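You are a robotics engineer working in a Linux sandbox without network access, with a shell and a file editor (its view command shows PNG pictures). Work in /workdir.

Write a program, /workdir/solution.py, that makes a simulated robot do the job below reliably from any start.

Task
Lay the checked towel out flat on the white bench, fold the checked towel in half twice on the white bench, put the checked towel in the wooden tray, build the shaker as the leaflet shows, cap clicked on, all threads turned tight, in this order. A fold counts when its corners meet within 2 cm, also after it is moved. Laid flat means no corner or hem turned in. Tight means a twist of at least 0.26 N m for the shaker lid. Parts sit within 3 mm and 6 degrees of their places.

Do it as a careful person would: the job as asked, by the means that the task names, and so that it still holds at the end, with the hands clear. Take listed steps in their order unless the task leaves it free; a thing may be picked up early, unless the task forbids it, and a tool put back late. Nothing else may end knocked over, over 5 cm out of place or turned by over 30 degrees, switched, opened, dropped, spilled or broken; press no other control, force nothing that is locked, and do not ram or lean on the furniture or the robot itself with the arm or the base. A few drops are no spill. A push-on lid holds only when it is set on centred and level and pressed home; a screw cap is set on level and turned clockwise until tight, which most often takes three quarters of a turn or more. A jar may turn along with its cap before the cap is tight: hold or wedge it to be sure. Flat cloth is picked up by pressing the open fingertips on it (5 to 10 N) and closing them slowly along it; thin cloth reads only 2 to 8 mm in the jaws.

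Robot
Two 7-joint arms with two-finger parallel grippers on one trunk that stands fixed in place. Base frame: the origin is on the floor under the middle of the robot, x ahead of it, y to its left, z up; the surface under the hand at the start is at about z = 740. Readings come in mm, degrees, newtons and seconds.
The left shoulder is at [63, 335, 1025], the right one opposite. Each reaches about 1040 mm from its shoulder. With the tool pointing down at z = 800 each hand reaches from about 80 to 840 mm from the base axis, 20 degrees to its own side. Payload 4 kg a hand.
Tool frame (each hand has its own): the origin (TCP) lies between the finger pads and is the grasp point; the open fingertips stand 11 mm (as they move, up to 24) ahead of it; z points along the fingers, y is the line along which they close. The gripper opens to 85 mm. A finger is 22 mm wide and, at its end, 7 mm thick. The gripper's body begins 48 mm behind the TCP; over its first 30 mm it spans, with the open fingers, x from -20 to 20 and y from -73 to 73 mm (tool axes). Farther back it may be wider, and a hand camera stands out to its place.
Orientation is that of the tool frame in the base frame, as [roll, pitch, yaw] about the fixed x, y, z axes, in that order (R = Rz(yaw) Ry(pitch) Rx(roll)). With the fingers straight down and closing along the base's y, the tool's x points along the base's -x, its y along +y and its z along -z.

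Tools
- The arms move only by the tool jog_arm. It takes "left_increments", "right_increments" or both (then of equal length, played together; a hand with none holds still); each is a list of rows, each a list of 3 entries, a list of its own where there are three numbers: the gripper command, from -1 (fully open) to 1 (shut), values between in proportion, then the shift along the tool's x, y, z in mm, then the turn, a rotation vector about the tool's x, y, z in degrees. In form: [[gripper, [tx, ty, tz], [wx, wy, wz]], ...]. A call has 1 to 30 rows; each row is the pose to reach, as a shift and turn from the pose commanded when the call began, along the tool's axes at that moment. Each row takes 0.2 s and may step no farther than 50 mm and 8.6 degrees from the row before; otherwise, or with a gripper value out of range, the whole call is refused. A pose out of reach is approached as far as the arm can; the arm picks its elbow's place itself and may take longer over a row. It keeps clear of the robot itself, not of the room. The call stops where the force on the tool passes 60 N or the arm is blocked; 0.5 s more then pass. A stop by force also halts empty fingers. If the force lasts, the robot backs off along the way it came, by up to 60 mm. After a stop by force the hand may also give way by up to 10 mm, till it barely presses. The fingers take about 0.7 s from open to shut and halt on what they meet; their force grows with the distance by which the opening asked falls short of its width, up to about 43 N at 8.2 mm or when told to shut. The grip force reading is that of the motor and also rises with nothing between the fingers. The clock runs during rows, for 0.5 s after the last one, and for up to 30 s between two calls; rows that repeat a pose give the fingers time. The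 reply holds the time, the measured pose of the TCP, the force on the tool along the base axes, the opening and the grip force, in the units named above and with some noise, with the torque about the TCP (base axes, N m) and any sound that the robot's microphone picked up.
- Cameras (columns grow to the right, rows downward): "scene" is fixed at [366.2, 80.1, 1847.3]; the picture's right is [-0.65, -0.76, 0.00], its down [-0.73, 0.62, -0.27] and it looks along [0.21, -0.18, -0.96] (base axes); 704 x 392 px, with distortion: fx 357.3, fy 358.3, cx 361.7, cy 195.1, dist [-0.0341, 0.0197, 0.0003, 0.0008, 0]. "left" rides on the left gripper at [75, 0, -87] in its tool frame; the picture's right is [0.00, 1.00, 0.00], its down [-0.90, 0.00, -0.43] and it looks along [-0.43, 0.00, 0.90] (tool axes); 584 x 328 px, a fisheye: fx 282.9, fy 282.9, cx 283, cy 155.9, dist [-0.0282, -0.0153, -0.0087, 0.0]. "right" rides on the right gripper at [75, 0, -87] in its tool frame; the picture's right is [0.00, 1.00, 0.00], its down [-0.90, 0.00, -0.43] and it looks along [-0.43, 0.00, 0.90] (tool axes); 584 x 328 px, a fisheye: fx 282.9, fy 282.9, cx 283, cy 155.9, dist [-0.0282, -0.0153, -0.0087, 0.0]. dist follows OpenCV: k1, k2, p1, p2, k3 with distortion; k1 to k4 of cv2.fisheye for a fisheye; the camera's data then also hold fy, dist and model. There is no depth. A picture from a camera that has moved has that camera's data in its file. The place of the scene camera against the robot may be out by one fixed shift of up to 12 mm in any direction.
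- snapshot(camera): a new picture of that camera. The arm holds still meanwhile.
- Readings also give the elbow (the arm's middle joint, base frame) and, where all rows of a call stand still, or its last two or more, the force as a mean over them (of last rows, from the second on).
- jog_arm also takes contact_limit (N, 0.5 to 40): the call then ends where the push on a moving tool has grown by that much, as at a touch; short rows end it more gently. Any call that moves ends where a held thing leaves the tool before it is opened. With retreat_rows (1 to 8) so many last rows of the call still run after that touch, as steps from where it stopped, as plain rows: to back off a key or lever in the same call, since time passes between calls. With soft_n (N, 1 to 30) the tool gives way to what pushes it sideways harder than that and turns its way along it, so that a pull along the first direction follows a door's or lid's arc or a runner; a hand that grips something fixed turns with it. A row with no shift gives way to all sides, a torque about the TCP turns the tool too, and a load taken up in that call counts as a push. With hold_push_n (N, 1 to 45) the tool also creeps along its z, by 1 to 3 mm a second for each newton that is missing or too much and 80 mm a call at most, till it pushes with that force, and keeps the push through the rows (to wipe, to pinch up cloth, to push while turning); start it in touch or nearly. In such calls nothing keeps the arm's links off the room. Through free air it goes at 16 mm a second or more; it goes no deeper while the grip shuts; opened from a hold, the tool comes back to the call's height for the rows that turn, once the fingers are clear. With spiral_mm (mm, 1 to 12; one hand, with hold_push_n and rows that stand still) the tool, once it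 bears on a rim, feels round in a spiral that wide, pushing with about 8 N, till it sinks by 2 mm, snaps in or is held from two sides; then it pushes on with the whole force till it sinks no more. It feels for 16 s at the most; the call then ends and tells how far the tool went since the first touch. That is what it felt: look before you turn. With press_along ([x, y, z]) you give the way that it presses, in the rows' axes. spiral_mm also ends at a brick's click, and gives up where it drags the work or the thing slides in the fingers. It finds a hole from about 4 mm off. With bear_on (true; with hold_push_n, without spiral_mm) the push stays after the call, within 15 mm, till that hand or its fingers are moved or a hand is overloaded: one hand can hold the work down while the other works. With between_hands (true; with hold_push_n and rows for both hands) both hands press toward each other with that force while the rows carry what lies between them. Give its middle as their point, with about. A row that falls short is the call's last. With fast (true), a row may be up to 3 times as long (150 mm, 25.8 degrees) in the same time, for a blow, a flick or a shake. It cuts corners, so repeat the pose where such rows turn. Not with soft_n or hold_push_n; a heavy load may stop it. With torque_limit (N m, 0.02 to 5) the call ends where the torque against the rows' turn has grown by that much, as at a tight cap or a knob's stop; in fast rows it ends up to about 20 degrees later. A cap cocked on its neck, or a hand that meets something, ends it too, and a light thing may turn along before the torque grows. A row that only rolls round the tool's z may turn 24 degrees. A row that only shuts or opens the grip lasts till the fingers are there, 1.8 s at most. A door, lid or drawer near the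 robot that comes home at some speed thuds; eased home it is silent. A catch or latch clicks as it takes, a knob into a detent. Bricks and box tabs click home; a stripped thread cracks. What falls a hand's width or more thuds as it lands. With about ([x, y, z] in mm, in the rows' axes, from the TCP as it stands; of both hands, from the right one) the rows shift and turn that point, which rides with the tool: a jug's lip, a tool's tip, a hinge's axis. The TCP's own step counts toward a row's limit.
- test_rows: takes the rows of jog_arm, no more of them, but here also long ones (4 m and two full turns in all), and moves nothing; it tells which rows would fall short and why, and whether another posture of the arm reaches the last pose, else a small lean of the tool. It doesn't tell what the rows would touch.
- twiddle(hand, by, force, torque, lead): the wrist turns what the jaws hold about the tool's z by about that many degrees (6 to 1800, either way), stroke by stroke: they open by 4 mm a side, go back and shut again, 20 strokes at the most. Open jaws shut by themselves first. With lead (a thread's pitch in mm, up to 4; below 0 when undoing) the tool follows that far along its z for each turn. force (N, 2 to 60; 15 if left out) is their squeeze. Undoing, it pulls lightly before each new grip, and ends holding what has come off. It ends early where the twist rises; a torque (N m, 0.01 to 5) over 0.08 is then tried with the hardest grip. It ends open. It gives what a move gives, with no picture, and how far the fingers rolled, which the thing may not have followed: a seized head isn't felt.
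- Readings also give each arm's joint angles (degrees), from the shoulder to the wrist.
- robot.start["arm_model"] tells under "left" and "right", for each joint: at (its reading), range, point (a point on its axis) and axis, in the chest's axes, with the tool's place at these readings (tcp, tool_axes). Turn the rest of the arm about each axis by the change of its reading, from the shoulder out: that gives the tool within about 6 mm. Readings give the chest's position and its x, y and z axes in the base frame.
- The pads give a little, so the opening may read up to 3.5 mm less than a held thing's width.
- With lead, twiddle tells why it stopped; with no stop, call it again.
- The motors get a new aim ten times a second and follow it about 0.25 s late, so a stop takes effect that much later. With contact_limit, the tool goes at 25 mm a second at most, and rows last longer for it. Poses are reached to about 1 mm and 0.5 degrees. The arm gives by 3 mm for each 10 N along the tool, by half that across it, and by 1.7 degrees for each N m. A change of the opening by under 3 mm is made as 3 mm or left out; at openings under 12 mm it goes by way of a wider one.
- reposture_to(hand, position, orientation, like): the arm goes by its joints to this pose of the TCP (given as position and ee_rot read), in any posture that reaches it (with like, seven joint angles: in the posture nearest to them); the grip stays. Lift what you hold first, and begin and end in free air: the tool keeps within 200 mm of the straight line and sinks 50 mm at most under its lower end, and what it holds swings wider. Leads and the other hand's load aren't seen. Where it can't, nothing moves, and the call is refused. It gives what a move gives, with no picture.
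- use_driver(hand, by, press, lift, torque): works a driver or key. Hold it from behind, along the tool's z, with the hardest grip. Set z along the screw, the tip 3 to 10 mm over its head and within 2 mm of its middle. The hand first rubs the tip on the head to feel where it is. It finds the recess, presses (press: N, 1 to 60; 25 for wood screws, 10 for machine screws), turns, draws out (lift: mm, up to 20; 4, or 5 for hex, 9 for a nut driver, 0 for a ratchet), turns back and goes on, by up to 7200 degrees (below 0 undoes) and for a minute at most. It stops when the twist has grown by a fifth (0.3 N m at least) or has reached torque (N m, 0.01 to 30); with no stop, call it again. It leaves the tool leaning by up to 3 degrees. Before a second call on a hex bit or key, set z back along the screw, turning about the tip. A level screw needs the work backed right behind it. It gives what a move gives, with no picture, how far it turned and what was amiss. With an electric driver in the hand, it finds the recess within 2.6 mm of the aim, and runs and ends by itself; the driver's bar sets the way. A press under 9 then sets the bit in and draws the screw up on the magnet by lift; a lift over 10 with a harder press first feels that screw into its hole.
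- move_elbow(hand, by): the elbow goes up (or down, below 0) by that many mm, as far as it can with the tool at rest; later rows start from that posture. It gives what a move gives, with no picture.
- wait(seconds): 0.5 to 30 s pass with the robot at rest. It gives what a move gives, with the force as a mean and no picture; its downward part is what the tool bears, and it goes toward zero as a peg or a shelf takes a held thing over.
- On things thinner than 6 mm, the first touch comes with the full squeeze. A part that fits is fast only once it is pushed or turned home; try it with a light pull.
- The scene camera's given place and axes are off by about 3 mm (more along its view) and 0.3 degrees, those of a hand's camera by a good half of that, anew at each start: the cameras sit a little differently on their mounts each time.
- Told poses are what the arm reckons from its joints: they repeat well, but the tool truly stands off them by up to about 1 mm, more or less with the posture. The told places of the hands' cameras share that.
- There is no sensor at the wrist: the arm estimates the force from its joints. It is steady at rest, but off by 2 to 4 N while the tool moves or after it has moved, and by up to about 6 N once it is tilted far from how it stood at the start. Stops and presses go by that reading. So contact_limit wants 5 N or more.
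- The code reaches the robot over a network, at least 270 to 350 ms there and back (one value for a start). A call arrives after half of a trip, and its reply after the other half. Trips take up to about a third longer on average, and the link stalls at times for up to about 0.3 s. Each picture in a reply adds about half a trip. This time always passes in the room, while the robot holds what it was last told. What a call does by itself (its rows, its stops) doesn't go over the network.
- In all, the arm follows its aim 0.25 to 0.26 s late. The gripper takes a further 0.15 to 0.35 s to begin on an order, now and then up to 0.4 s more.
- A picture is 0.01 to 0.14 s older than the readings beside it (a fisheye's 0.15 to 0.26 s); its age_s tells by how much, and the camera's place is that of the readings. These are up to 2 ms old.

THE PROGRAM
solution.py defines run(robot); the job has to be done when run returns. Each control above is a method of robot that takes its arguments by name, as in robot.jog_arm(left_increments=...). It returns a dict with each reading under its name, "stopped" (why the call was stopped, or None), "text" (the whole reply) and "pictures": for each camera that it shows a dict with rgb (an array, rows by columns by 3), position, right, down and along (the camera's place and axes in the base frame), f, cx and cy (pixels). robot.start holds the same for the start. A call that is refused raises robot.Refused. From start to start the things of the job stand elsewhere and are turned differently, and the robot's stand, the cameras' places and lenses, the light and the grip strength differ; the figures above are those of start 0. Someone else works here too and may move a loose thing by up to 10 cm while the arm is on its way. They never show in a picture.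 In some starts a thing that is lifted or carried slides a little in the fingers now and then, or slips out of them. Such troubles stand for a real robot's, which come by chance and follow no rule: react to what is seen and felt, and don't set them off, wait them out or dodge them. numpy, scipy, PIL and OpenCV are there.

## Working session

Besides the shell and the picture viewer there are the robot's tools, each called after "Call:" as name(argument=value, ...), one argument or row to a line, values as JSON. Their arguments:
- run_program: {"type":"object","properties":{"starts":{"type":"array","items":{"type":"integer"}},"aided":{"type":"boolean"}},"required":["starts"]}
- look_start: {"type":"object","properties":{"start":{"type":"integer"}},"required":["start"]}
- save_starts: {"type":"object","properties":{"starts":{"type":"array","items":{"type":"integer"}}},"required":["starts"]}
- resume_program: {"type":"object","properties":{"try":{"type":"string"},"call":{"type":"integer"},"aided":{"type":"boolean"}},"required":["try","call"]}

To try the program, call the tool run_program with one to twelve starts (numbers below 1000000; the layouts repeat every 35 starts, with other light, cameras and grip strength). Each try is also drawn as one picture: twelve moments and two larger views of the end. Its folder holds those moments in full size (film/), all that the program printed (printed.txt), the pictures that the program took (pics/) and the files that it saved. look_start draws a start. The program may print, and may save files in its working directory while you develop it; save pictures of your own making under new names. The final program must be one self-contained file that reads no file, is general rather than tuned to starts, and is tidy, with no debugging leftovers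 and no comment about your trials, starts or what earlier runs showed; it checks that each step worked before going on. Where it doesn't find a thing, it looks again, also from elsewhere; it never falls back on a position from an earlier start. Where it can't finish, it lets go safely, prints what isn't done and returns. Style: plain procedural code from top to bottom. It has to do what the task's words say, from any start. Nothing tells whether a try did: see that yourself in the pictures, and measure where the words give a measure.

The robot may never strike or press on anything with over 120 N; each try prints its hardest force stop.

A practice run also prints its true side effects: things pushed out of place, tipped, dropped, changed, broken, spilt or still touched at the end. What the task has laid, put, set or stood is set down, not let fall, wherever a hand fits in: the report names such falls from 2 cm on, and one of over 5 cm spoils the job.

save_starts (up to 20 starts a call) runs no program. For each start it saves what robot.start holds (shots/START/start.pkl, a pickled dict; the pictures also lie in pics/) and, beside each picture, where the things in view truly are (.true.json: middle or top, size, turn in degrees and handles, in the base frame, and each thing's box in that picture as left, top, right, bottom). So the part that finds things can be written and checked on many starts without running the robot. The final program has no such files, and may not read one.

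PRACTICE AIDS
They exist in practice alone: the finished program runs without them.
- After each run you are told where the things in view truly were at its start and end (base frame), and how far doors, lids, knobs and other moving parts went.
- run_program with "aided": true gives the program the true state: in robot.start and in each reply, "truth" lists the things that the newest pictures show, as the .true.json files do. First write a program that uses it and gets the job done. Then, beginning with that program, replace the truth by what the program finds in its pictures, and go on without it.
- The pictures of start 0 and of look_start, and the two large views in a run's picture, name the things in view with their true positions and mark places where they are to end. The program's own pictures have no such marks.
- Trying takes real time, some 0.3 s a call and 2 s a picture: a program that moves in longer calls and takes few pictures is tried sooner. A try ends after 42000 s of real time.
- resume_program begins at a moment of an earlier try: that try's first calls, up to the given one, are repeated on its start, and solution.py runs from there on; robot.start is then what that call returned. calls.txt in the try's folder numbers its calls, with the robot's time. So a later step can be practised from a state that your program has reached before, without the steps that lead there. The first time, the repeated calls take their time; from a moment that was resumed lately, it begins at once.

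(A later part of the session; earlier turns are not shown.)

```bash
cd /workdir && cat src/c_towel.py
```

```text
# ---------------------------------------------------------------- holding cloth

def clamp(hands):
    """Shuts the fingers with their full force, which they only reach once they are off the bench."""
    play({hand: [here(hand, 6), here(hand, 6, 3 * UP), here(hand, 0, 3 * UP), here(hand, 0, 3 * UP)] for hand in hands})
    for _ in range(3):
        weak = [hand for hand in hands if now["reply"][hand + "_finger_force"] < 19]
        if weak:
            play({hand: [here(hand, gap(hand) + 4, UP), here(hand, 0, UP), here(hand, 0, UP)] for hand in weak})


def pinch(spots, opening):
    """Presses the open fingertips on the cloth at {hand: (place, yaw)} and closes them along it."""
    aim.update({hand: (yaw, UPRIGHT) for hand, (place, yaw) in spots.items()})
    glide({hand: by_tips(hand, np.r_[place, TOP + 60], yaw, opening=opening) for hand, (place, yaw) in spots.items()})
    for opening in (opening, opening + 6, opening + 12):
        goals = {hand: by_tips(hand, np.r_[place, TOP + 8], yaw, opening=opening) for hand, (place, yaw) in spots.items()}
        play({hand: line(pos(hand), rot(hand), *goal, step=99, count=3) + [goal] * 2 for hand, goal in goals.items()})
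        closing = [opening] * 3 + list(np.linspace(opening, 13, (opening - 8) // 5))
        bear({hand: [here(hand, g, rot(hand)[:, 2] * (tip_reach(opening) - tip_reach(g))) for g in closing] for hand in spots}, 7)
        clamp(list(spots))
        spots = {hand: spots[hand] for hand in spots if gap(hand) < 0.5}
        if not spots:
            return
        play({hand: [here(hand, opening + 6)] * 2 for hand in spots})
    raise Trouble("the fingers did not catch the towel")


def sweep(goals, count, power=1.0, yaws=None, tilt=None):
    """Carries pinched cloth to {hand: fingertips}. With a power over 1 it goes across early and up or down late."""
    paths = {}
    for hand, goal in goals.items():
        start, (yaw0, tilt0) = tip(hand), aim[hand]
        aim[hand] = yaw1, tilt1 = yaws[hand] if yaws else yaw0, tilt0 if tilt is None else tilt
        offset = turn_vector(rot(hand) @ by_tips(hand, start, yaw0, tilt0)[1].T)
        paths[hand] = []
        for s in np.arange(1, count + 1) / count:
            tips = start + (goal - start) * [1 - (1 - s) ** power, 1 - (1 - s) ** power, s]
            r = by_tips(hand, tips, yaw0 + (yaw1 - yaw0) * s, np.multiply(tilt0, 1 - s) + np.multiply(tilt1, s))[1]
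            r = turn(offset * (1 - s)) @ r
            paths[hand].append((tips - 24 * r[:, 2], r, 0))
    play(paths)
    check_held(goals)


def check_held(hands):
    if any(gap(hand) < 0.4 for hand in hands):
        raise Trouble("the towel slipped out of the fingers")


def let_go(hands, opening, rise=80):
    play({hand: [here(hand, opening)] * 3 + line(pos(hand), rot(hand), *here(hand, opening, (UP - rot(hand)[:, 2]) * rise / 2), count=5)
          for hand in hands})


def scoop(hand, place, inward, opening):
    """Takes the cloth by an edge that lies on the bench: one finger holds it down while the other slides in under it."""
    def pose(g, lead=0):
        tilt = np.cross(np.r_[inward, 0], UP) * min(10, math.degrees(math.asin(2 / (g + 7))))
        p, r, _ = by_tips(hand, np.r_[place + inward * (opening - 10 - g / 2), TOP + 9], yaw_across(inward, 0), tilt, g)
        return p, r, max(13, g - lead)
    first = pose(opening)
    move(hand, first[0] + 50 * UP, first[1], opening)
    play({hand: line(pos(hand), rot(hand), *first, count=3) + [first] * 2})
    closing = [pose(g, 5) for g in np.linspace(opening, 13, (opening - 8) // 5)]
    bear({hand: [first] * 3 + closing}, 7, press_along=downward(hand))
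    clamp([hand])
    log("    >> scoop", gap(hand))  #dev
    return 1.2 < gap(hand) < 6


def grip_overhang(hand, place, inward, r, opening, way, bite):
    """Takes a hem that hangs over the bench's edge by its two faces. The lower fingertip follows way: (inward, z)."""
    side = np.sign(r[:2, 1] @ inward)
    drift = (r[:2, 2] - inward * (r[:2, 2] @ inward)) / -r[2, 2]

    def pose(s, z, g=opening):
        return by_finger(np.r_[place + inward * s + drift * (TOP + 8 - z), z], r, g, side)
    entry = pose(*way[0])
    move(hand, pose(way[0][0], TOP + 50)[0], r, opening)
    move(hand, pose(way[0][0], TOP + 8)[0])
    if move(hand, entry[0], step=5, contact_limit=10):
        raise Trouble("there is no room for the fingers beside the bench")
    play({hand: line(pos(hand), rot(hand), *pose(*way[1]), count=3) + [pose(*point) for point in way[2:] + way[-1:]]})
    tw("under", hand)  #dev
    last, z = way[-1]
    closing = [pose(last + (bite - last) * s, z, opening + (13 - opening) * s) for s in (0.2, 0.4, 0.6, 0.8, 1, 1)]
    play({hand: closing + [pose(bite, z, 0)] * 3})
    if now["reply"][hand + "_finger_force"] < 19:
        clamp([hand])
    log("    >> overhang", gap(hand))  #dev
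    check_held([hand])


def slide_off(hand, way):
    """Opens a little, with the lower finger kept still, and draws the fingers out sideways."""
    tips, r = tip(hand), rot(hand)
    return [by_finger(tips + [way * s, 0, 0], r, 13, -1) for s in (0, 0, *range(0, 50, 5))]


def smooth(hand, place, inward):
    """Strokes the top layer out to this place with the shut fingertips, and presses it down there."""
    def pose(s, z):
        tips = np.r_[place + inward * s, z]
        r = rolled(hand, tips, 5)
        return tips - 24 * r[:, 2], r, 0
    stroke = [pose(40, TOP + z) for z in (65, 65, 40, 20)] + [pose(s, TOP + 14) for s in range(40, -1, -8)]
    play({hand: [here(hand, now[hand], 30 * UP)] + stroke})
    bear({hand: [here(hand, 0)] * 4}, 9, press_along=downward(hand))
    play({hand: [here(hand, 0, z * UP) for z in (5, 15, 50)]})


# ---------------------------------------------------------------- the towel

LONG, WIDE = 452.0, 314.0
OVER = 8  #dev
HIGH = 126  #dev
PULLS = (60, 28)  #dev
LEAN = 40  #dev
GRIP_AT = 78  #dev


def look_pose(hand, centre):
    """A pose beside centre from which the hand's camera looks straight down."""
    side = 1 if hand == "left" else -1
    return np.r_[centre + [0, side * 165], TOP + 260], turn([-25 * side, 0, 0]) @ down(-90 * side), 85


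def look_down(centre):
    goals = {hand: look_pose(hand, np.array(centre, float)) for hand in HANDS}
    for hand in reversed(HANDS):
        if np.linalg.norm(turn_vector(goals[hand][1] @ rot(hand).T)) > 50:
            swing(hand, *goals[hand][:2])
    glide(goals)
    return [snap(hand) for hand in HANDS]


def find_scene():
    """Finds the towel, the bench's front edge, the foot of the leaflet and the tray."""
    first = [prepared(now["robot"].start["pictures"][hand], 85) for hand in HANDS]
    if now["reply"]["right_joint angles"][1] < 0 or now["reply"]["right_elbow"][1] < -450:
        call("move_elbow", hand="right", by=120)
    swing("left", [430, 200, 1080], down(-120))
    first.append(snap("left"))
    outline = towel_outline(first, (550, -100), 450)
    centres = [(520, -100), (520, 80), (520, -250)]
    if outline is not None:
        centres.insert(0, outline.mean(0))
    for _ in range(6):
        centre = centres.pop(0)
        mark("start")  #dev
        pics = look_down(centre)
        outline = towel_outline(pics, centre, 330)
        if outline is not None and np.linalg.norm(outline.mean(0) - centre) < 25:
            break
        if outline is not None:
            centres.insert(0, outline.mean(0))
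        if not centres:
            raise Trouble("the towel was not found")
    if outline is None:
        raise Trouble("the towel was not found")
    middle, near = outline.mean(0), outline[:, 0].min()
    edge = front_edge(pics, middle[1], near - 150, near + 25) or front_edge(look_down(centre - [80, 0]), middle[1], near - 220, near + 25)
    if edge is None:
        raise Trouble("the bench's edge was not found")
    scene.update(middle=middle, outline=outline, edge=edge, foot=leaflet_foot(pics, middle[1], edge + 385, edge + 560))
    scene["tray"] = tray_pose(first + pics, middle + [30, 320], edge) or look_at_tray(middle + [30, 320])
    log("    >> scene", middle.round(), round(edge, 1), [round(scene["foot"](middle[1] + y)) for y in (-156, 156)], scene["tray"])  #dev
    return pics


def look_at_tray(guess):
    for shift in ((0, -50), (0, 70), (110, 0), (-90, 0)):
        p = np.r_[guess + shift, TOP + 280]
        swing("left", p, lean("left", p, -90))
        mark("tray")  #dev
        tray = tray_pose([snap("left")], guess, scene["edge"])
        if tray:
            log("    >> tray", tray)  #dev
            return tray
    raise Trouble("the tray was not found")


def tray_rim(near, far):
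    """The y of the tray's rightmost point between these distances from the bench's edge."""
    centre, angle = scene["tray"]
    corners = [centre + (a * heading(angle) + b * heading(angle + 90))[:2] for a, b in ((-145, 110), (-145, -110), (145, -110), (145, 110))]
    rim = np.vstack([np.linspace(a, b, 40) for a, b in zip(corners, corners[1:])])
    return rim[(rim[:, 0] > scene["edge"] + near) & (rim[:, 0] < scene["edge"] + far), 1].min(initial=1000)


def nudge_tray():
    """Slides the tray a little to the left where it leaves the towel too little room. Tells whether it did."""
    need = min(40, scene["middle"][1] + max(191 - tray_rim(-50, 240), 161 - tray_rim(-50, LONG + 13)))
    log("    >> nudge", round(need))  #dev
    if need < 8:
        return False
    centre, angle = scene["tray"]
    pose = lambda s, z: by_tips("left", np.r_[centre, TOP + z] + s * heading(angle + 90), angle - 90, opening=85)
    move("left", *pose(60, 140))
    move("left", *pose(60, 16), step=20)
    move("left", *pose(93 + need, 16), step=6, contact_limit=25)
    play({"left": [here("left", 85, shift) for shift in ((0, -12, 0), (0, -12, 120))]})
    scene["tray"] = look_at_tray(centre + [0, need])
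    return True


def abreast(y, x, z):
    """Both hands side by side about y, as far apart as they hold the towel."""
    half = min(WIDE - 26, np.linalg.norm(tip("left") - tip("right"))) / 2
    return {"left": np.array([x, y + half, z]), "right": np.array([x, y - half, z])}


def pinch_row(cells, row, left, right, opening):
    """Pinches the towel with both hands, at these offsets (away, to the left) from the two outer squares of a row."""
    a, b = check_at(cells, row, 7)[0], check_at(cells, row, 0)[0]
    across = unit(a - b)
    axes = np.array([-left_of(across), across])
    pinch({"left": (a + left @ axes, yaw_across(axes[0], -90)), "right": (b + right @ axes, yaw_across(axes[0], 90))}, opening)


def shake_out(pics, y):
    """Lifts the crumpled towel at two squares on its far side, so that its flaps fall open, and lays it down again."""
    outline = towel_outline(pics, scene["middle"], 330)
    if outline is None:
        raise Trouble("the towel was lost from sight")
    dots = np.array([p for pic in pics for p in dark_checks(pic, TOP + 4)])

    def square(offset):
        nearest = dots[np.linalg.norm(dots - outline.mean(0) - offset, axis=1).argmin()]
        return dots[np.linalg.norm(dots - nearest, axis=1) < 14].mean(0)
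    left, right = square((34, 129)) + [11, -7], square((72, -140)) + [8, -18]
    log("    >> lift", left.round(), right.round())  #dev
    pinch({"left": (left, -90), "right": (right, 90)}, 50)
    edge, half = scene["edge"], (left[1] - right[1] - 4) / 2
    sweep({"left": np.r_[left + [-33, 0], TOP + 290], "right": np.array([left[0] - 33, right[1] + 4, TOP + 325])}, 12)
    sweep({"left": np.array([edge + 380, y + half, TOP + 270]), "right": np.array([edge + 380, y - half, TOP + 305])}, 7)
    sweep({"left": np.array([edge + 125, y + half, TOP + 35]), "right": np.array([edge + 90, y - half, TOP + 60])}, 14, 1.35)
    let_go(HANDS, 45)


def untuck(cells):
    """Lifts the far part of the towel and lays it down toward the robot, which draws a hem out from under it."""
    pinch_row(cells, 3, (0, -13), (0, -13), 50)
    x, y, _ = (tip("left") + tip("right")) / 2
    sweep(abreast(y, x + 20, TOP + 200), 10)
    sweep(abreast(y, x + 70, TOP + 185), 4)
    sweep(abreast(y, x - 70, TOP + 20), 12, 1.2)
    let_go(HANDS, 45)


def drape(cells, reach, y):
    """Hangs the towel by the ends of its far hem in front of the bench, and draws it up over the edge."""
    def hold(columns, aside):
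        seen = [column for column in columns if (0, column) in cells] or columns[:1]
        column = next((column for column in seen if reach[column] >= 26), seen[0])
        return 14 if reach[column] >= 26 else -10, aside if column == columns[0] else PITCH * (column - columns[0])
    edge = scene["edge"]
    far = min(scene["foot"](y - WIDE / 2) + 2, scene["foot"](y + WIDE / 2) + 2, edge + LONG + 13)
    pinch_row(cells, 0, hold((7, 6, 5), -5), hold((0, 1, 2), -19), 46)
    held = abreast(y, 0, 0)
    to = lambda x, z: {hand: held[hand] + [x, 0, z] for hand in HANDS}
    sweep(to(edge - 25, TOP + 445), 22, 0.8, {"left": -90, "right": 90})
    sweep(to(edge - 20, TOP + 260), 6)
    sweep(to(far - 32, TOP + 25), 22)
    sweep(to(far - 32, TOP + 8), 2)
    play({hand: [here(hand, 14, (x, 0, 0)) for x in (0, 0, 5.5, 11, 16.5, 22)]
          + [here(hand, 30, (22 - 17 * s, 0, 70 * s)) for s in (0.25, 0.5, 0.75, 1)] for hand in HANDS})


def row_counts(cells, rows):
    return np.array([sum((row, column) in cells for column in range(8)) for row in range(rows)])


def lay_flat(pics):
    y = min(scene["middle"][1] - 9, tray_rim(-50, LONG + 13) - WIDE / 2)
    cells, draped = {}, False
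    for _ in range(8):
        counts = row_counts(cells, 10)
        reach = hem_reach(pics, cells) if cells else np.zeros(8)
        hem_out = (abs(reach - 34) < 5).sum() >= 3
        log("    >> rows", counts, reach)  #dev
        if draped and hem_out and counts.min() >= 7 and counts.sum() >= 78:
            scene["cells"] = cells
            return
        try:
            if counts[:4].sum() < 18:
                draped = False
                shake_out(pics, y - 9)
            elif draped and not hem_out and counts[:6].sum() >= 42:
                draped = False
                untuck(cells)
            else:
                draped = True
                drape(cells, reach, y)
        except Trouble:
            log("    !! flat step failed")  #dev
            draped = False
            let_go_safely()
        mark("flat" if draped else "l1")  #dev
        pics = look_down((scene["edge"] + (220 if draped else 200), y))
        cells = lattice(pics, TOP + 2.5)
    raise Trouble("the towel would not lie flat")


def fold_across():
    """Lifts the towel by its middle line, so that it hangs doubled, and draws it on to the bench with its hems overhanging."""
    edge = scene["edge"]
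    y = min(scene["middle"][1], tray_rim(-50, 240) - 183)
    pinch_row(scene["cells"], 5, (4, -13), (5, 16), 44)
    span, skew = np.linalg.norm(tip("left") - tip("right")), 10
    left = y + WIDE / 2 - 18
    to = lambda x, z: {"left": np.array([x, left, z]), "right": np.array([x, left - span, z])}
    sweep(to(tip("left")[0], TOP + 250), 10, yaws={"left": -90, "right": 90})
    sweep(to(edge - 40, TOP + 250), 9)
    sweep(to(edge - 20, TOP + 160), 4)
    goals, slant = to(edge + 184, TOP + 12), math.degrees(skew / span)
    goals["right"][0] += skew
    sweep(goals, 18, yaws={"left": slant - 90, "right": slant + 90}, tilt=(0, 20, 0))
    let_go(HANDS, 30)
    for shift in (165, 130):
        mark("f1")  #dev
        scene["cells"] = lattice(look_down((max(edge + shift, 235 + shift), y)), TOP + 6)
        counts = row_counts(scene["cells"], 8)
        log("    >> rows", counts)  #dev
        if counts[1:5].sum() >= 26 and counts[6:].sum() <= 3:
            return
    raise Trouble("the first fold is not even")


def carry(goals, rolls, count):
    """Carries the flap to {hand: fingertips}, while the hands roll to {hand: roll}."""
    paths = {}
    for hand, goal in goals.items():
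        start, roll = tip(hand), now[hand + " roll"]
        offset = turn_vector(rot(hand) @ rolled(hand, start, roll).T)
        paths[hand] = []
        for s in np.arange(1, count + 1) / count:
            tips = start + (goal - start) * s
            r = turn(offset * (1 - s)) @ rolled(hand, tips, roll + (rolls[hand] - roll) * s)
            paths[hand].append((tips - 24 * r[:, 2], r, 0))
        now[hand + " roll"] = rolls[hand]
    play(paths)
    check_held(goals)


def take_left_side(cells):
    """The left hand takes the two overhanging corners while the right holds the towel down. Then that takes the first fold's left end."""
    edge, ahead, leftward = scene["edge"], np.array([1.0, 0]), np.array([0, 1.0])
    square, away, across = check_at(cells, 5, 7)
    corner = np.array([edge - 16, (square - 22 * away + 7 * across)[1]])
    above = np.r_[corner + 20, TOP + 120]
    swing("left", above, rolled("left", above, -28))
    square = check_at(cells, 0, 7)[0]
    above = np.r_[square + [0, -145], TOP + 190]
    swing("right", above, lean("right", above, 0))
    play({"right": [by_tips("right", np.r_[square - 20 * away - 30 * across, TOP + z], 0, (0, 15, 0)) for z in (60, 60, 30, 12, 12)]})
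    bear({"right": [here("right", 0)] * 4}, 9, press_along=downward("right"), bear_on=True)
    way = [(-16, TOP - 34), (11, TOP - 33), (11, TOP - 20), (14, TOP - 5), (19, TOP + 7)]
    grip_overhang("left", corner, -leftward, rolled("left", np.r_[corner, TOP], -28), 85, way, 26)
    tw("c shut", "left")  #dev
    move("right", pos("right") + 25 * UP, step=10)
    for attempt in range(4):
        above = np.r_[square + [0, -15], TOP + 110]
        move("right", above, lean("right", above, 0), 50)
        seen = end_check(snap("right"), square, ahead, leftward)
        log("    >> rod end moved", None if seen is None else (seen - square).round())  #dev
        if seen is not None and np.linalg.norm(seen - square) < 30:
            square = seen
        if scoop("right", square - 9 * away + (5 + 2 * attempt) * across, -across, 44 + 4 * attempt):
            return
        let_go(["right"], 44, 40)
    raise Trouble("the fingers did not catch the end of the fold")


def slid_by(pics, corner, along):
    """How far the lower half has slid to the left at its near and its far end, going by its outer squares."""
    dots = np.array([p for pic in pics for p in dark_checks(pic, TOP + 4)]).reshape(-1, 2) - corner
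    ahead, off = dots @ along, dots @ left_of(along) - 32
    outer = (off > -24) & (off < 7) & (ahead > 5) & (ahead < 240)
    halves = [off[outer & half] for half in (ahead < 120, ahead >= 120)]
    log("    >> outer", [h.round() for h in halves])  #dev
    return [np.median(half if len(half) else off[outer]) if outer.any() else 0 for half in halves]


def fold_along():
    """Turns the left half over on to the right one like a page, and aims it at where the lower corners are seen."""
    square, away, across = check_at(scene["cells"], 5, 0)
    near = square - 22 * away - 32 * across
    take_left_side(scene["cells"])
    span = np.linalg.norm((tip("right") - tip("left"))[:2]) + 2
    now.update({"left roll": -28, "right roll": 0})

    def flap(x, y, z, far_y, left_roll, right_roll, count):
        far = np.array([x + math.sqrt(span ** 2 - (far_y - y) ** 2), far_y, TOP + z + 3])
        carry({"left": np.array([x, y, TOP + z]), "right": far}, {"left": left_roll, "right": right_roll}, count)
    x, y = scene["edge"] + 35, tip("left")[1] - 8
    rest = max(min(tray_rim(-50, 240) - 212, scene["middle"][1] - 36), near[1] + 30)
    flap(x, y, 45, (y + tip("right")[1]) / 2, -20, -10, 6)
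    flap(x, rest + 255, 76, rest + 252, -10, -5, 8)
    flap(x, rest + 182, HIGH, rest + 179, 0, 0, 6)
    mark("f2 top")  #dev
    ahead, leftward = np.array([1.0, 0]), np.array([0, 1.0])
    near = end_check(snap("left"), np.array([x - 5, rest + 36]), -ahead, -leftward)
    far = end_check(snap("right"), np.array([x + 200, rest + 20]), ahead, -leftward)
    log("    >> base", near, far)  #dev
    if near is None and far is None:
        raise Trouble("the towel's lower half was not seen")
    near, far = far - [203, -20] if near is None else near, near + [203, -20] if far is None else far
    along = unit(far - near)
    near, far = near - 25 * along - 32 * left_of(along), far + 3 * along - 32 * left_of(along)

    def approach(short, z, roll, count):
        along = unit(far - near)
        x, y = near + 13 * along + (26 - OVER) * left_of(along)
        flap(x, y + short, z, (far + (24 - OVER) * left_of(along))[1] + short, roll, roll * 8 / 7, count)
    approach(140, HIGH - 4, 0, 2)
    for short, z, roll, count in ((PULLS[0], 42, 26, 9), (PULLS[1], 22, 31, 4)):
        log("    >> corners", near.round(), far.round())  #dev
        approach(short, z, roll, count)
        mark("f2 pull")  #dev
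        slid = slid_by([snap(hand) for hand in HANDS], near, unit(far - near))
        near, far = near + leftward * slid[0], far + leftward * slid[1]
    log("    >> corners", near.round(), far.round())  #dev
    approach(0, 12, 35, 5)
    tw("f2 laid", "left")  #dev
    play({"left": slide_off("left", -1), "right": slide_off("right", 1)})
    tw("f2 open", "left")  #dev
    along = unit(far - near)
    across = left_of(along)
    move("right", pos("right") + [25, 0, 50])
    smooth("left", near + 22 * along + 16 * across, across)
    above = np.r_[max(near[0] + 80, 380), near[1] + 300, TOP + 220]
    move("left", above, lean("left", above, 0), 85)
    smooth("right", far - 25 * along + 14 * across, across)
    scene["packet"] = look_at_packet("right", (near + far) / 2 + across * WIDE / 4, 0, TOP + 9)


def look_at_packet(hand, guess, yaw, z):
    """The middle of the twice-folded towel and the direction of its long side, from the squares of its top layer."""
    for shift, height in ((-20, 190), (20, 230), (-50, 230)):
        p = np.r_[guess + shift * heading(yaw)[:2], TOP + height]
        move(hand, p, lean(hand, p, yaw), 85)
        mark("packet")  #dev
        cells = lattice([snap(hand)], z)
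        if cells:
            rows, columns = np.array(list(cells)).max(0)
            middle, along, across = check_at(cells, rows / 2, 0)
            middle = middle + across * (WIDE / 4 - 5)
            log("    >> packet", rows, columns, len(cells), middle.round(), round(bearing(along)), "off", round((middle - guess) @ across))  #dev
            if 3 <= rows <= 5 and columns <= 4:
                return middle, along
    log("    !! packet not recognised")  #dev
    return guess, heading(0)[:2]  #dev
    raise Trouble("the folded towel does not look right")


def put_in_tray():
    """Slides the packet a little over the bench's edge, takes all its layers there, and lays it down in the tray."""
    edge, (middle, along) = scene["edge"], scene["packet"]
    centre, angle = scene["tray"] = look_at_tray(scene["tray"][0])
    x, y = middle + along * LONG / 4
    stop = min(x + 11, edge + 210)
    hem = np.array([stop - 11 - LONG / 2, middle[1] - WIDE / 4 + GRIP_AT])
    slope = LEAN if edge > 300 else 35
    r = turn([0, -slope, 0]) @ down(-90)
    aside = np.array([x + 32, y - 170, TOP + 220])
    move("right", aside, lean("right", aside, 0), 70)
    swing("left", np.r_[hem + [10, 0], TOP + 130], r)
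    push = [(x + 32, z) for z in (90, 60, 25, 8, 2, 2)] + [(s, 2) for s in (*np.linspace(x + 32, stop, 12), stop)]
    play({"right": [by_tips("right", np.array([s, y, TOP + z]), 0, opening=70) for s, z in push]})
    tw("t pushed", "right")  #dev
    way = [(-9, TOP - 33), (19, TOP - 32), (19, TOP - 18), (19, TOP - 5), (22, TOP + 7)]
    grip_overhang("left", hem, np.array([1.0, 0]), r, 78 if slope < 40 else 72, way, 27)
    tw("t pinched", "left")  #dev
    play({"right": [here("right", 70, shift) for shift in ((6, 0, 8), (8, 0, 50), (40, -200, 190))]})
    aim["left"] = (-90, (0, -slope, 0))
    sweep({"left": np.r_[tip("left")[:2] + [170, 0], TOP + 290]}, 15, 0.8, tilt=UPRIGHT)
    along = heading(angle)[:2]
    aside = left_of(along) * (GRIP_AT - WIDE / 4)
    sweep({"left": np.r_[centre + 112 * along + 0.4 * aside, TOP + 290]}, 14, yaws={"left": angle - 90})
    tw("t hang", "left")  #dev
    sweep({"left": np.r_[centre + 112 * along + 0.4 * aside, TOP + 240]}, 4)
    sweep({"left": np.r_[centre - 86 * along + aside, TOP + 15]}, 18, 1.3, tilt=np.r_[left_of(along), 0] * -30)
    tw("t laid", "left")  #dev
    tips, r = tip("left"), rot("left")
    side = np.sign(r[:2, 1] @ along)
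    retreat = [(6, 0, 13), (6, 0, 13), (10, 0, 20), (10, 0, 26), (10, 0, 26)] + [(10 + 4 * k, 7 * k, 26) for k in range(1, 9)]
    play({"left": [by_finger(tips + np.r_[-along * back, z], r, opening, side) for back, z, opening in retreat]})
    middle, along = look_at_packet("left", scene["tray"][0], -90, TOP + 14)
    log("    >> in tray", (middle - scene["tray"][0]).round())  #dev
    return  #dev
    if np.linalg.norm(middle - scene["tray"][0]) > 45:
        raise Trouble("the towel does not lie well inside the tray")
```

```bash
cd /workdir && cat src/b_eyes.py
```

```text
# ---------------------------------------------------------------- pictures

PITCH = 39.0  # of the towel's checks


def bent(pic, angle):
    """Distance from the picture's centre, in focal lengths, of a ray at this angle to the camera's axis."""
    k = pic["dist"]
    return angle * (1 + k[0] * angle ** 2 + k[1] * angle ** 4 + k[2] * angle ** 6 + k[3] * angle ** 8)


def project(pic, points):
    d = np.asarray(points, float) - pic["position"]
    x, y, z = d @ np.array(pic["right"]), d @ np.array(pic["down"]), d @ np.array(pic["along"])
    r = np.hypot(x, y) + 1e-9
    scale = bent(pic, np.minimum(np.arctan2(r, z), 1.3)) / r
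    return np.stack([pic["cx"] + pic["f"] * scale * x, pic["cy"] + pic["fy"] * scale * y], -1)


def prepared(pic, opening):
    """A hand camera's picture with the bench scaled to white, and with the pixels that the fingers leave free."""
    rgb = pic["rgb"].astype(np.float32)
    middle = rgb[:190, 70:-70].reshape(-1, 3)
    low, high = np.percentile(middle.min(1), (55, 92))
    white = np.median(middle[(middle.min(1) >= low) & (middle.min(1) <= high)], 0)
    y, x = np.indices(rgb.shape[:2])
    x, y = (x - pic["cx"]) / pic["f"], (y - pic["cy"]) / pic["fy"]
    angles = np.linspace(0, 1.3, 100)
    angle = np.interp(np.hypot(x, y), bent(pic, angles), angles)
    z = np.hypot(x, y) / np.tan(angle + 1e-9) + 1e-9
    back = np.maximum(0.90 * y + 0.43 * z, 1e-6)
    ahead = 64 * (0.90 * z - 0.43 * y) / back - 87
    aside = abs(x) / back
    finger = (86 * aside > opening / 2 - 4) & ((64 * aside < opening / 2 + 14) | (ahead < -14))
    hidden = (ahead < -38) | (ahead < tip_reach(opening) + 3) & finger
    return dict(pic, rgb=rgb / white, free=~hidden & (angle < 0.98))


def snap(hand):
    reply = now["robot"].snapshot(camera=hand)
    log_snap(hand, reply)  #dev
    return prepared(reply["pictures"][hand], gap(hand))


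def sample(pic, points, image=None):
    """The picture's values at a grid of points; nan where it does not show them."""
    uv = project(pic, points).astype(np.float32)
    image = (pic["rgb"] if image is None else image).astype(np.float32)
    image[~pic["free"]] = math.nan
    return cv2.remap(image, uv[..., 0], uv[..., 1], cv2.INTER_LINEAR, borderValue=(math.nan,) * 3)


def grid(centre, half, z, step):
    a = np.arange(-half, half + step / 2, step)
    x, y = np.meshgrid(centre[0] + a, centre[1] + a, indexing="ij")
    return np.stack([x, y, np.full_like(x, z)], -1)


def disc(mm, step=2.0):
    n = int(mm / step) | 1
    return cv2.getStructuringElement(cv2.MORPH_ELLIPSE, (n, n))


def ramp(v, low, high):
    return np.clip((v - low) / (high - low), 0, 1).astype(np.float32)


def hue(pic, name):
    """How much each pixel has the colour of a thing, from 0 to 1."""
    rgb = cv2.GaussianBlur(pic["rgb"], (0, 0), 0.7)
    r, g, b = np.moveaxis(rgb / (rgb.sum(-1, keepdims=True) + 0.15), -1, 0)
    if name == "cap":
        return ramp(g - b, 0.06, 0.2) * ramp(g - r, 0.0, 0.04)
    if name == "ring":
        return cv2.morphologyEx(ramp(r - b, 0.08, 0.3) * ramp(r - g, 0.04, 0.14), cv2.MORPH_TOPHAT, disc(44))
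    if name == "lid":
        return ramp(b - r, 0.08, 0.2) * ramp(b - g, 0.04, 0.1)
    if name == "bottle":
        return ramp(np.minimum(g, b) - r, 0.02, 0.06) * ramp(g - b, -0.07, -0.04)
    if name == "tray":
        return ramp(r - b, 0.08, 0.16) * ramp(g - b, 0.0, 0.03)
    plain = 1 - ramp(np.ptp(rgb, axis=-1) / (rgb.mean(-1) + 0.1), 0.25, 0.45)
    if name == "strainer":
        return np.log(rgb.mean(-1) + 0.1) * plain
    grey = np.log(rgb.mean(-1) + 0.1)
    return np.minimum(abs(grey - cv2.medianBlur(grey, 5)) + abs(grey - cv2.GaussianBlur(grey, (0, 0), 2)) / 2, 0.15) * cv2.erode(plain, disc(14)) / 0.15


def band(inner, outer, step, reach):
    r = np.linalg.norm(grid((0, 0), reach, 0, step), axis=-1)
    k = ramp(r, inner - step / 2, inner + step / 2) ** (inner > 0) * (1 - ramp(r, outer - step / 2, outer + step / 2))
    return k / k.sum()


LOOKS = {"ball": (19, (9, 18), (23, 28), 0.2), "strainer": (22, (20, 25), (8, 17), 0.45), "ring": (6, (26, 30), (14, 23), 0.3),
         "lid": (14, (0, 29), (33, 39), 0.5), "cap": (10, (0, 13), (16, 21), 0.5)}


def spot(pic, name, centre, half, foot=TOP + 4, allowed=None):
    """The best match of a small part in a picture: its place and how clear it is (1 is the least that counts)."""
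    height, inside, outside, least = LOOKS[name]
    points = grid(centre, half + 42, foot + height, 1.5)
    like = sample(pic, points, hue(pic, name))
    seen = np.isfinite(like).astype(np.float32)
    plus, minus = band(*inside, 1.5, 42), band(*outside, 1.5, 42)
    mean = lambda image, kernel: cv2.filter2D(image, -1, kernel, borderType=cv2.BORDER_CONSTANT)
    like = np.nan_to_num(like)
    score = mean(like, plus) / (mean(seen, plus) + 1e-6) - mean(like, minus) / (mean(seen, minus) + 1e-6)
    good = (mean(seen, plus) > 0.9) & (mean(seen, minus) > 0.7) & (np.linalg.norm(points[..., :2] - centre[:2], axis=-1) < half)
    if allowed:
        good &= allowed(points)
    score = np.where(good, score, 0)
    i, j = np.unravel_index(score.argmax(), score.shape)
    near = np.linalg.norm(points - points[i, j], axis=-1) < 7
    weight = np.maximum(score[near] - 0.85 * score[i, j], 0) + 1e-9
    return weight @ points[near][:, :2] / weight.sum(), score[i, j] / least


def loop_heading(pic, centre, z):
    """The direction in which the ring's loop stands out."""
    turns = np.arange(0, 360, 5)
    like = sample(pic, np.array([[np.r_[centre, z] + r * heading(a) for r in range(36, 56, 2)] for a in turns]), hue(pic, "ring"))
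    return bearing(np.nansum(like, 1) @ np.array([heading(a) for a in turns]))


def bottle_axis(tilt, az):
    return heading(az) * math.sin(math.radians(tilt)) + UP * math.cos(math.radians(tilt))


def bottle_middle(x, y, tilt):
    return np.array([x, y, TOP + 2 + 75 * math.cos(math.radians(tilt)) + 29 * math.sin(math.radians(tilt))])


def bottle_misfit(views, x, y, tilt, az):
    """How badly the outline of a bottle in this pose matches the teal in the pictures: -1 is a perfect match."""
    axis, side = bottle_axis(tilt, az), heading(az + 90)
    angles = np.linspace(0, 2 * math.pi, 24, endpoint=False)[:, None]
    circle = np.cos(angles) * side + np.sin(angles) * np.cross(axis, side)
    shell = bottle_middle(x, y, tilt) + np.vstack([r * circle + along * axis for along, r in ((-75, 29), (50, 29), (75, 26.5))])
    gain = total = 0
    for pic, like in views:
        outline = np.zeros(like.shape, np.uint8)
        cv2.fillConvexPoly(outline, cv2.convexHull(np.int32(project(pic, shell) * 16)), 255, cv2.LINE_AA, 4)
        outline = outline * pic["free"] / np.float32(255)
        gain += np.sum(outline * (2 * like - 1))
        total += like.sum()
    return -gain / max(total, 1)


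def bottle_pose(pics, centre, half, allowed):
    """Fits a cylinder to the teal: its middle, its tilt and the heading of its mouth."""
    points = grid(centre, half, TOP + 30, 3.0)
    views, blobs = [], []
    for pic in pics:
        like = hue(pic, "bottle") * pic["free"]
        blob = cv2.morphologyEx(np.uint8(like > 0.5), cv2.MORPH_CLOSE, disc(30))
        count, labels = cv2.connectedComponents(cv2.morphologyEx(blob, cv2.MORPH_OPEN, disc(30)))
        found = [(sample(pic, points, labels == k) > 0.5) & allowed(points) for k in range(1, count)]
        if found and max(map(np.sum, found)) > 150:
            k = np.argmax(list(map(np.sum, found)))
            contours = cv2.findContours(np.uint8(labels == k + 1), cv2.RETR_EXTERNAL, cv2.CHAIN_APPROX_SIMPLE)[0]
            body = cv2.drawContours(np.zeros_like(blob), contours, -1, 1, -1)
            views.append((pic, np.maximum(like * cv2.dilate(body, disc(14)), cv2.erode(body, disc(10)))))
            blobs.append((pic["position"][:2], points[found[k]][:, :2]))
    if not views:
        return None
    eye, blob = max(blobs, key=lambda b: len(b[1]))
    c = blob.mean(0)
    az = bearing(np.linalg.svd(blob - c, full_matrices=False)[2][0])

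    def fit(pose, start, steps):
        f = minimize(lambda v: bottle_misfit(views, *pose(v)), start, method="Nelder-Mead",
                     options=dict(initial_simplex=np.vstack([start, start + np.diag(steps)]), xatol=0.3, fatol=1e-3, maxfev=170))
        return f.fun, pose(f.x)
    fits = [fit(lambda v: (*v, 0, 0), c + (eye - c) * 0.2, (12, 12))]
    if fits[0][0] > -0.88:
        fits += [fit(lambda v: (*v[:2], np.clip(v[2], 50, 90), v[3]), np.r_[c, 80, a], (15, 15, -20, 12)) for a in (az, az + 180)]
    misfit, (x, y, tilt, az) = min(fits)
    middle = bottle_middle(x, y, tilt)
    if tilt > 78:
        ends = np.array([[middle + 20 * UP + heading(az) * way * k for k in range(52, 66)] for way in (1, -1)])
        shade = np.nanmean([np.nanmean(sample(pic, ends), (1, 2)) for pic, _ in views], 0)
        tilt, az = 90, az + 180 * (shade[0] < shade[1])
    return (middle, tilt, (az + 180) % 360 - 180) if misfit < -0.5 else None


def dark_checks(pic, z):
    """Where the dark squares of the towel's pattern lie."""
    points = grid(np.array(pic["position"]) + 60 * np.array(pic["along"]), 330, z, 2.0)
    grey = sample(pic, points).mean(-1)
    seen = np.isfinite(grey)
    grey = cv2.GaussianBlur(np.where(seen, grey, 0.9), (0, 0), 1.3)
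    lows = (grey <= cv2.erode(grey, np.ones((9, 9)))) & (cv2.erode(np.uint8(seen), np.ones((7, 7))) > 0)
    lows[:12] = lows[-12:] = lows[:, :12] = lows[:, -12:] = False
    angles = np.arange(24) * math.pi / 12
    found = []
    for i, j in np.argwhere(lows):
        ring = grey[np.round(i + 8 * np.cos(angles)).astype(int), np.round(j + 8 * np.sin(angles)).astype(int)]
        if grey[i, j] < 0.52 * np.median(ring) and np.percentile(ring, 20) > 1.45 * grey[i, j]:
            weight = np.maximum(0.6 * grey[i, j] + 0.4 * np.percentile(ring, 20) - grey[i - 4:i + 5, j - 4:j + 5], 0)
            found.append(np.tensordot(weight, points[i - 4:i + 5, j - 4:j + 5, :2]) / weight.sum())
    return found


def lattice(pics, z):
    """The largest patch of dark squares in rows and columns: {(row, column): place}, rows counted from the far one, columns from the right."""
    dots = []
    for pic in pics:
        for p in dark_checks(pic, z):
            twin = [k for k, q in enumerate(dots) if np.linalg.norm(p - q) < 14]
            if twin:
                dots[twin[0]] = (dots[twin[0]] + p) / 2
            else:
                dots.append(p)
    dots = np.array(dots).reshape(-1, 2)
    best, tried = {}, set()
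    for seed in range(len(dots)):
        d = dots - dots[seed]
        d = d[abs(np.linalg.norm(d, axis=1) - PITCH) < 5]
        if seed in tried or len(d) != 4:
            continue
        axes = np.array([d[d[:, 0].argmax()], d[d[:, 1].argmax()]])
        if abs(np.linalg.det(axes)) < 0.85 * PITCH ** 2 or axes[0, 0] < 0.85 * PITCH:
            continue
        cells, used, todo = {(0, 0): dots[seed]}, {seed}, [(0, 0)]
        for i, j in todo:
            for step in ((1, 0), (-1, 0), (0, 1), (0, -1)):
                cell = (i + step[0], j + step[1])
                miss = np.linalg.norm(dots - cells[i, j] - step @ axes, axis=1)
                k = miss.argmin()
                if cell not in cells and k not in used and miss[k] < 11:
                    cells[cell] = dots[k]
                    used.add(k)
                    todo.append(cell)
        tried |= used
        best = max(best, cells, key=len)
    if len(best) < 12:
        return {}
    index = np.array(list(best))
    right = max(range(index[:, 1].min(), index[:, 1].max()), key=lambda j: ((index[:, 1] >= j) & (index[:, 1] < j + 8)).sum() + 2 * (index[:, 1] == j).sum())
    far = max((i for i in index[:, 0] if (index[:, 0] == i).sum() >= 5), default=index[:, 0].max())
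    return {(far - i, j - right): p for (i, j), p in best.items() if i <= far and 0 <= j - right < 8}


def check_at(cells, row, column):
    """The place of a square, reckoned from the nearest ones seen, and the towel's two directions there."""
    index, places = np.array(list(cells), float), np.array(list(cells.values()))
    away = abs(index - [row, column]) @ [1, 1.5]
    weight = 1 / (1 + away[:, None] ** 2 / 9)
    axes = np.linalg.lstsq(np.c_[index, np.ones(len(index))] * weight, places * weight, rcond=None)[0][:2]
    k = away.argmin()
    return places[k] + ([row, column] - index[k]) @ axes, -unit(axes[0]), unit(axes[1])


def towel_outline(pics, centre, half):
    """Points of the bench that the towel covers."""
    points = grid(centre, half, TOP + 3, 2.0)
    dots = np.array([p for pic in pics for p in dark_checks(pic, TOP + 3)]).reshape(-1, 2)
    apart = np.linalg.norm(dots[:, None] - dots, axis=-1)
    dots = dots[(abs(apart - PITCH) < 6).sum(1) >= 2]
    cover = np.zeros(points.shape[:2], np.uint8)
    for i, j in np.int32((dots - points[0, 0, :2]) / 2):
        cv2.circle(cover, (j, i), 15, 1, -1)
    count, labels, stats, _ = cv2.connectedComponentsWithStats(cover)
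    if count < 2 or stats[1:, 4].max() < 5000:
        return None
    return points[labels == 1 + stats[1:, 4].argmax()][:, :2]


def line_strength(pics, origin, angle, xs, ys):
    """For lines across the bench at these distances from origin: the share of each that shows an edge."""
    x, y = np.meshgrid(xs, ys, indexing="ij")
    points = np.r_[origin, TOP] + x[..., None] * heading(angle) + y[..., None] * heading(angle + 90)
    shares = []
    for pic in pics:
        shade = cv2.GaussianBlur(np.log(sample(pic, points) + 0.1), (3, 5), 0)
        step = abs(np.gradient(shade, axis=0)).max(-1) / (xs[1] - xs[0])
        seen = np.isfinite(step)
        shares.append((np.where(seen, np.tanh(step / 0.03), 0).sum(1), seen.sum(1)))
    return sum(s[0] for s in shares) / np.maximum(sum(s[1] for s in shares), len(ys) / 2)


def front_edge(pics, y, near, far):
    """The x of the bench's front edge, between near and far: the last clear edge that runs right across."""
    found = []
    for pic in pics:
        xs = np.arange(near, far, 1.0)
        share = line_strength([pic], (0, y), 0, xs, np.arange(-130, 131, 3.0))
        if share.max() > 0.6:
            k = np.flatnonzero(share > 0.85 * share.max())[-1]
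            weight = np.maximum(share - 0.7 * share.max(), 0) * (abs(xs - xs[k]) < 9)
            found.append(weight @ xs / weight.sum())
    return np.mean(found) if found and np.ptp(found) < 12 else None


def leaflet_foot(pics, y, near, far):
    """The first long edge behind the work: a function that gives its x at any y."""
    xs = np.arange(near, far, 2.0)
    turns = np.arange(-24, 25, 1.5)
    share = np.array([line_strength(pics, (0, y) + heading(0)[:2] * near, a, xs - near, np.arange(-150, 151, 5.0)) for a in turns])
    if share.max() < 0.55:
        return lambda at: far + 0 * at
    best = share.max(1).argmax()
    x = xs[np.flatnonzero(share[best] > 0.5 * share.max())[0]]
    a = math.radians(turns[best])
    return lambda at: near + (x - near) / math.cos(a) - math.tan(a) * (at - y)


def tray_pose(pics, centre, edge):
    """The middle of the tray and the heading of its long side."""
    points = grid(centre, 360, TOP + 20, 4.0)
    likes = np.array([sample(pic, points, hue(pic, "tray")) for pic in pics])
    seen = np.isfinite(likes) & (points[..., 0] > edge + 15)
    like = np.where(seen, 2 * likes - 1, 0).sum(0) / np.maximum(seen.sum(0), 1)
    plate = grid((0, 0), 200, 0, 4.0)
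    best = (0,)
    for angle in np.arange(-45, 45, 1.5):
        out = np.maximum(abs(plate @ heading(angle)) - 145, abs(plate @ heading(angle + 90)) - 110)
        kernel = np.clip(-out / 2, -1, 1) * (out < 16) * np.where(out < -16, 0.3, 1)
        score = cv2.filter2D(np.float32(like), -1, np.float32(kernel / abs(kernel).sum()), borderType=cv2.BORDER_CONSTANT)
        i, j = np.unravel_index(score.argmax(), score.shape)
        best = max(best, (score[i, j], angle, i, j))
    return (points[best[2:]][:2], best[1]) if best[0] > 0.3 else None


def hem_reach(pics, cells):
    """How far the stripes run on beyond the far row of squares, column by column."""
    reach = []
    for column in range(8):
        p, u, w = check_at(cells, 0, column)
        points = np.array([[np.r_[p + u * k + w * s, TOP + 3] for s in range(-16, 17, 2)] for k in range(10, 46, 2)])
        pic = max(pics, key=lambda q: (np.isfinite(sample(q, points)).sum(), -np.linalg.norm(q["position"][:2] - p)))
        grey = sample(pic, points).mean(-1)
        sides = grey[:, -3:].mean(1) if column < 7 else grey[:, :3].mean(1)
        ended = grey[:, 5:12].min(1) > 0.8 * np.minimum(sides, grey[:, :3].mean(1))
        reach.append(8 + 2 * np.argmax(np.r_[ended, True]))
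    return np.array(reach)


def end_check(pic, guess, along, across):
    """The square near guess that lies farthest along and across."""
    dots = [p for p in dark_checks(pic, TOP + 4) if np.linalg.norm(p - guess) < 125]
    paired = [p for p in dots if np.linalg.norm(p - guess) < 75
              and any(abs(np.linalg.norm(p - q) - PITCH) < 6 and (p - q) @ along > 30 for q in dots)]
    return max(paired, key=lambda p: p @ (along + across), default=None)
```

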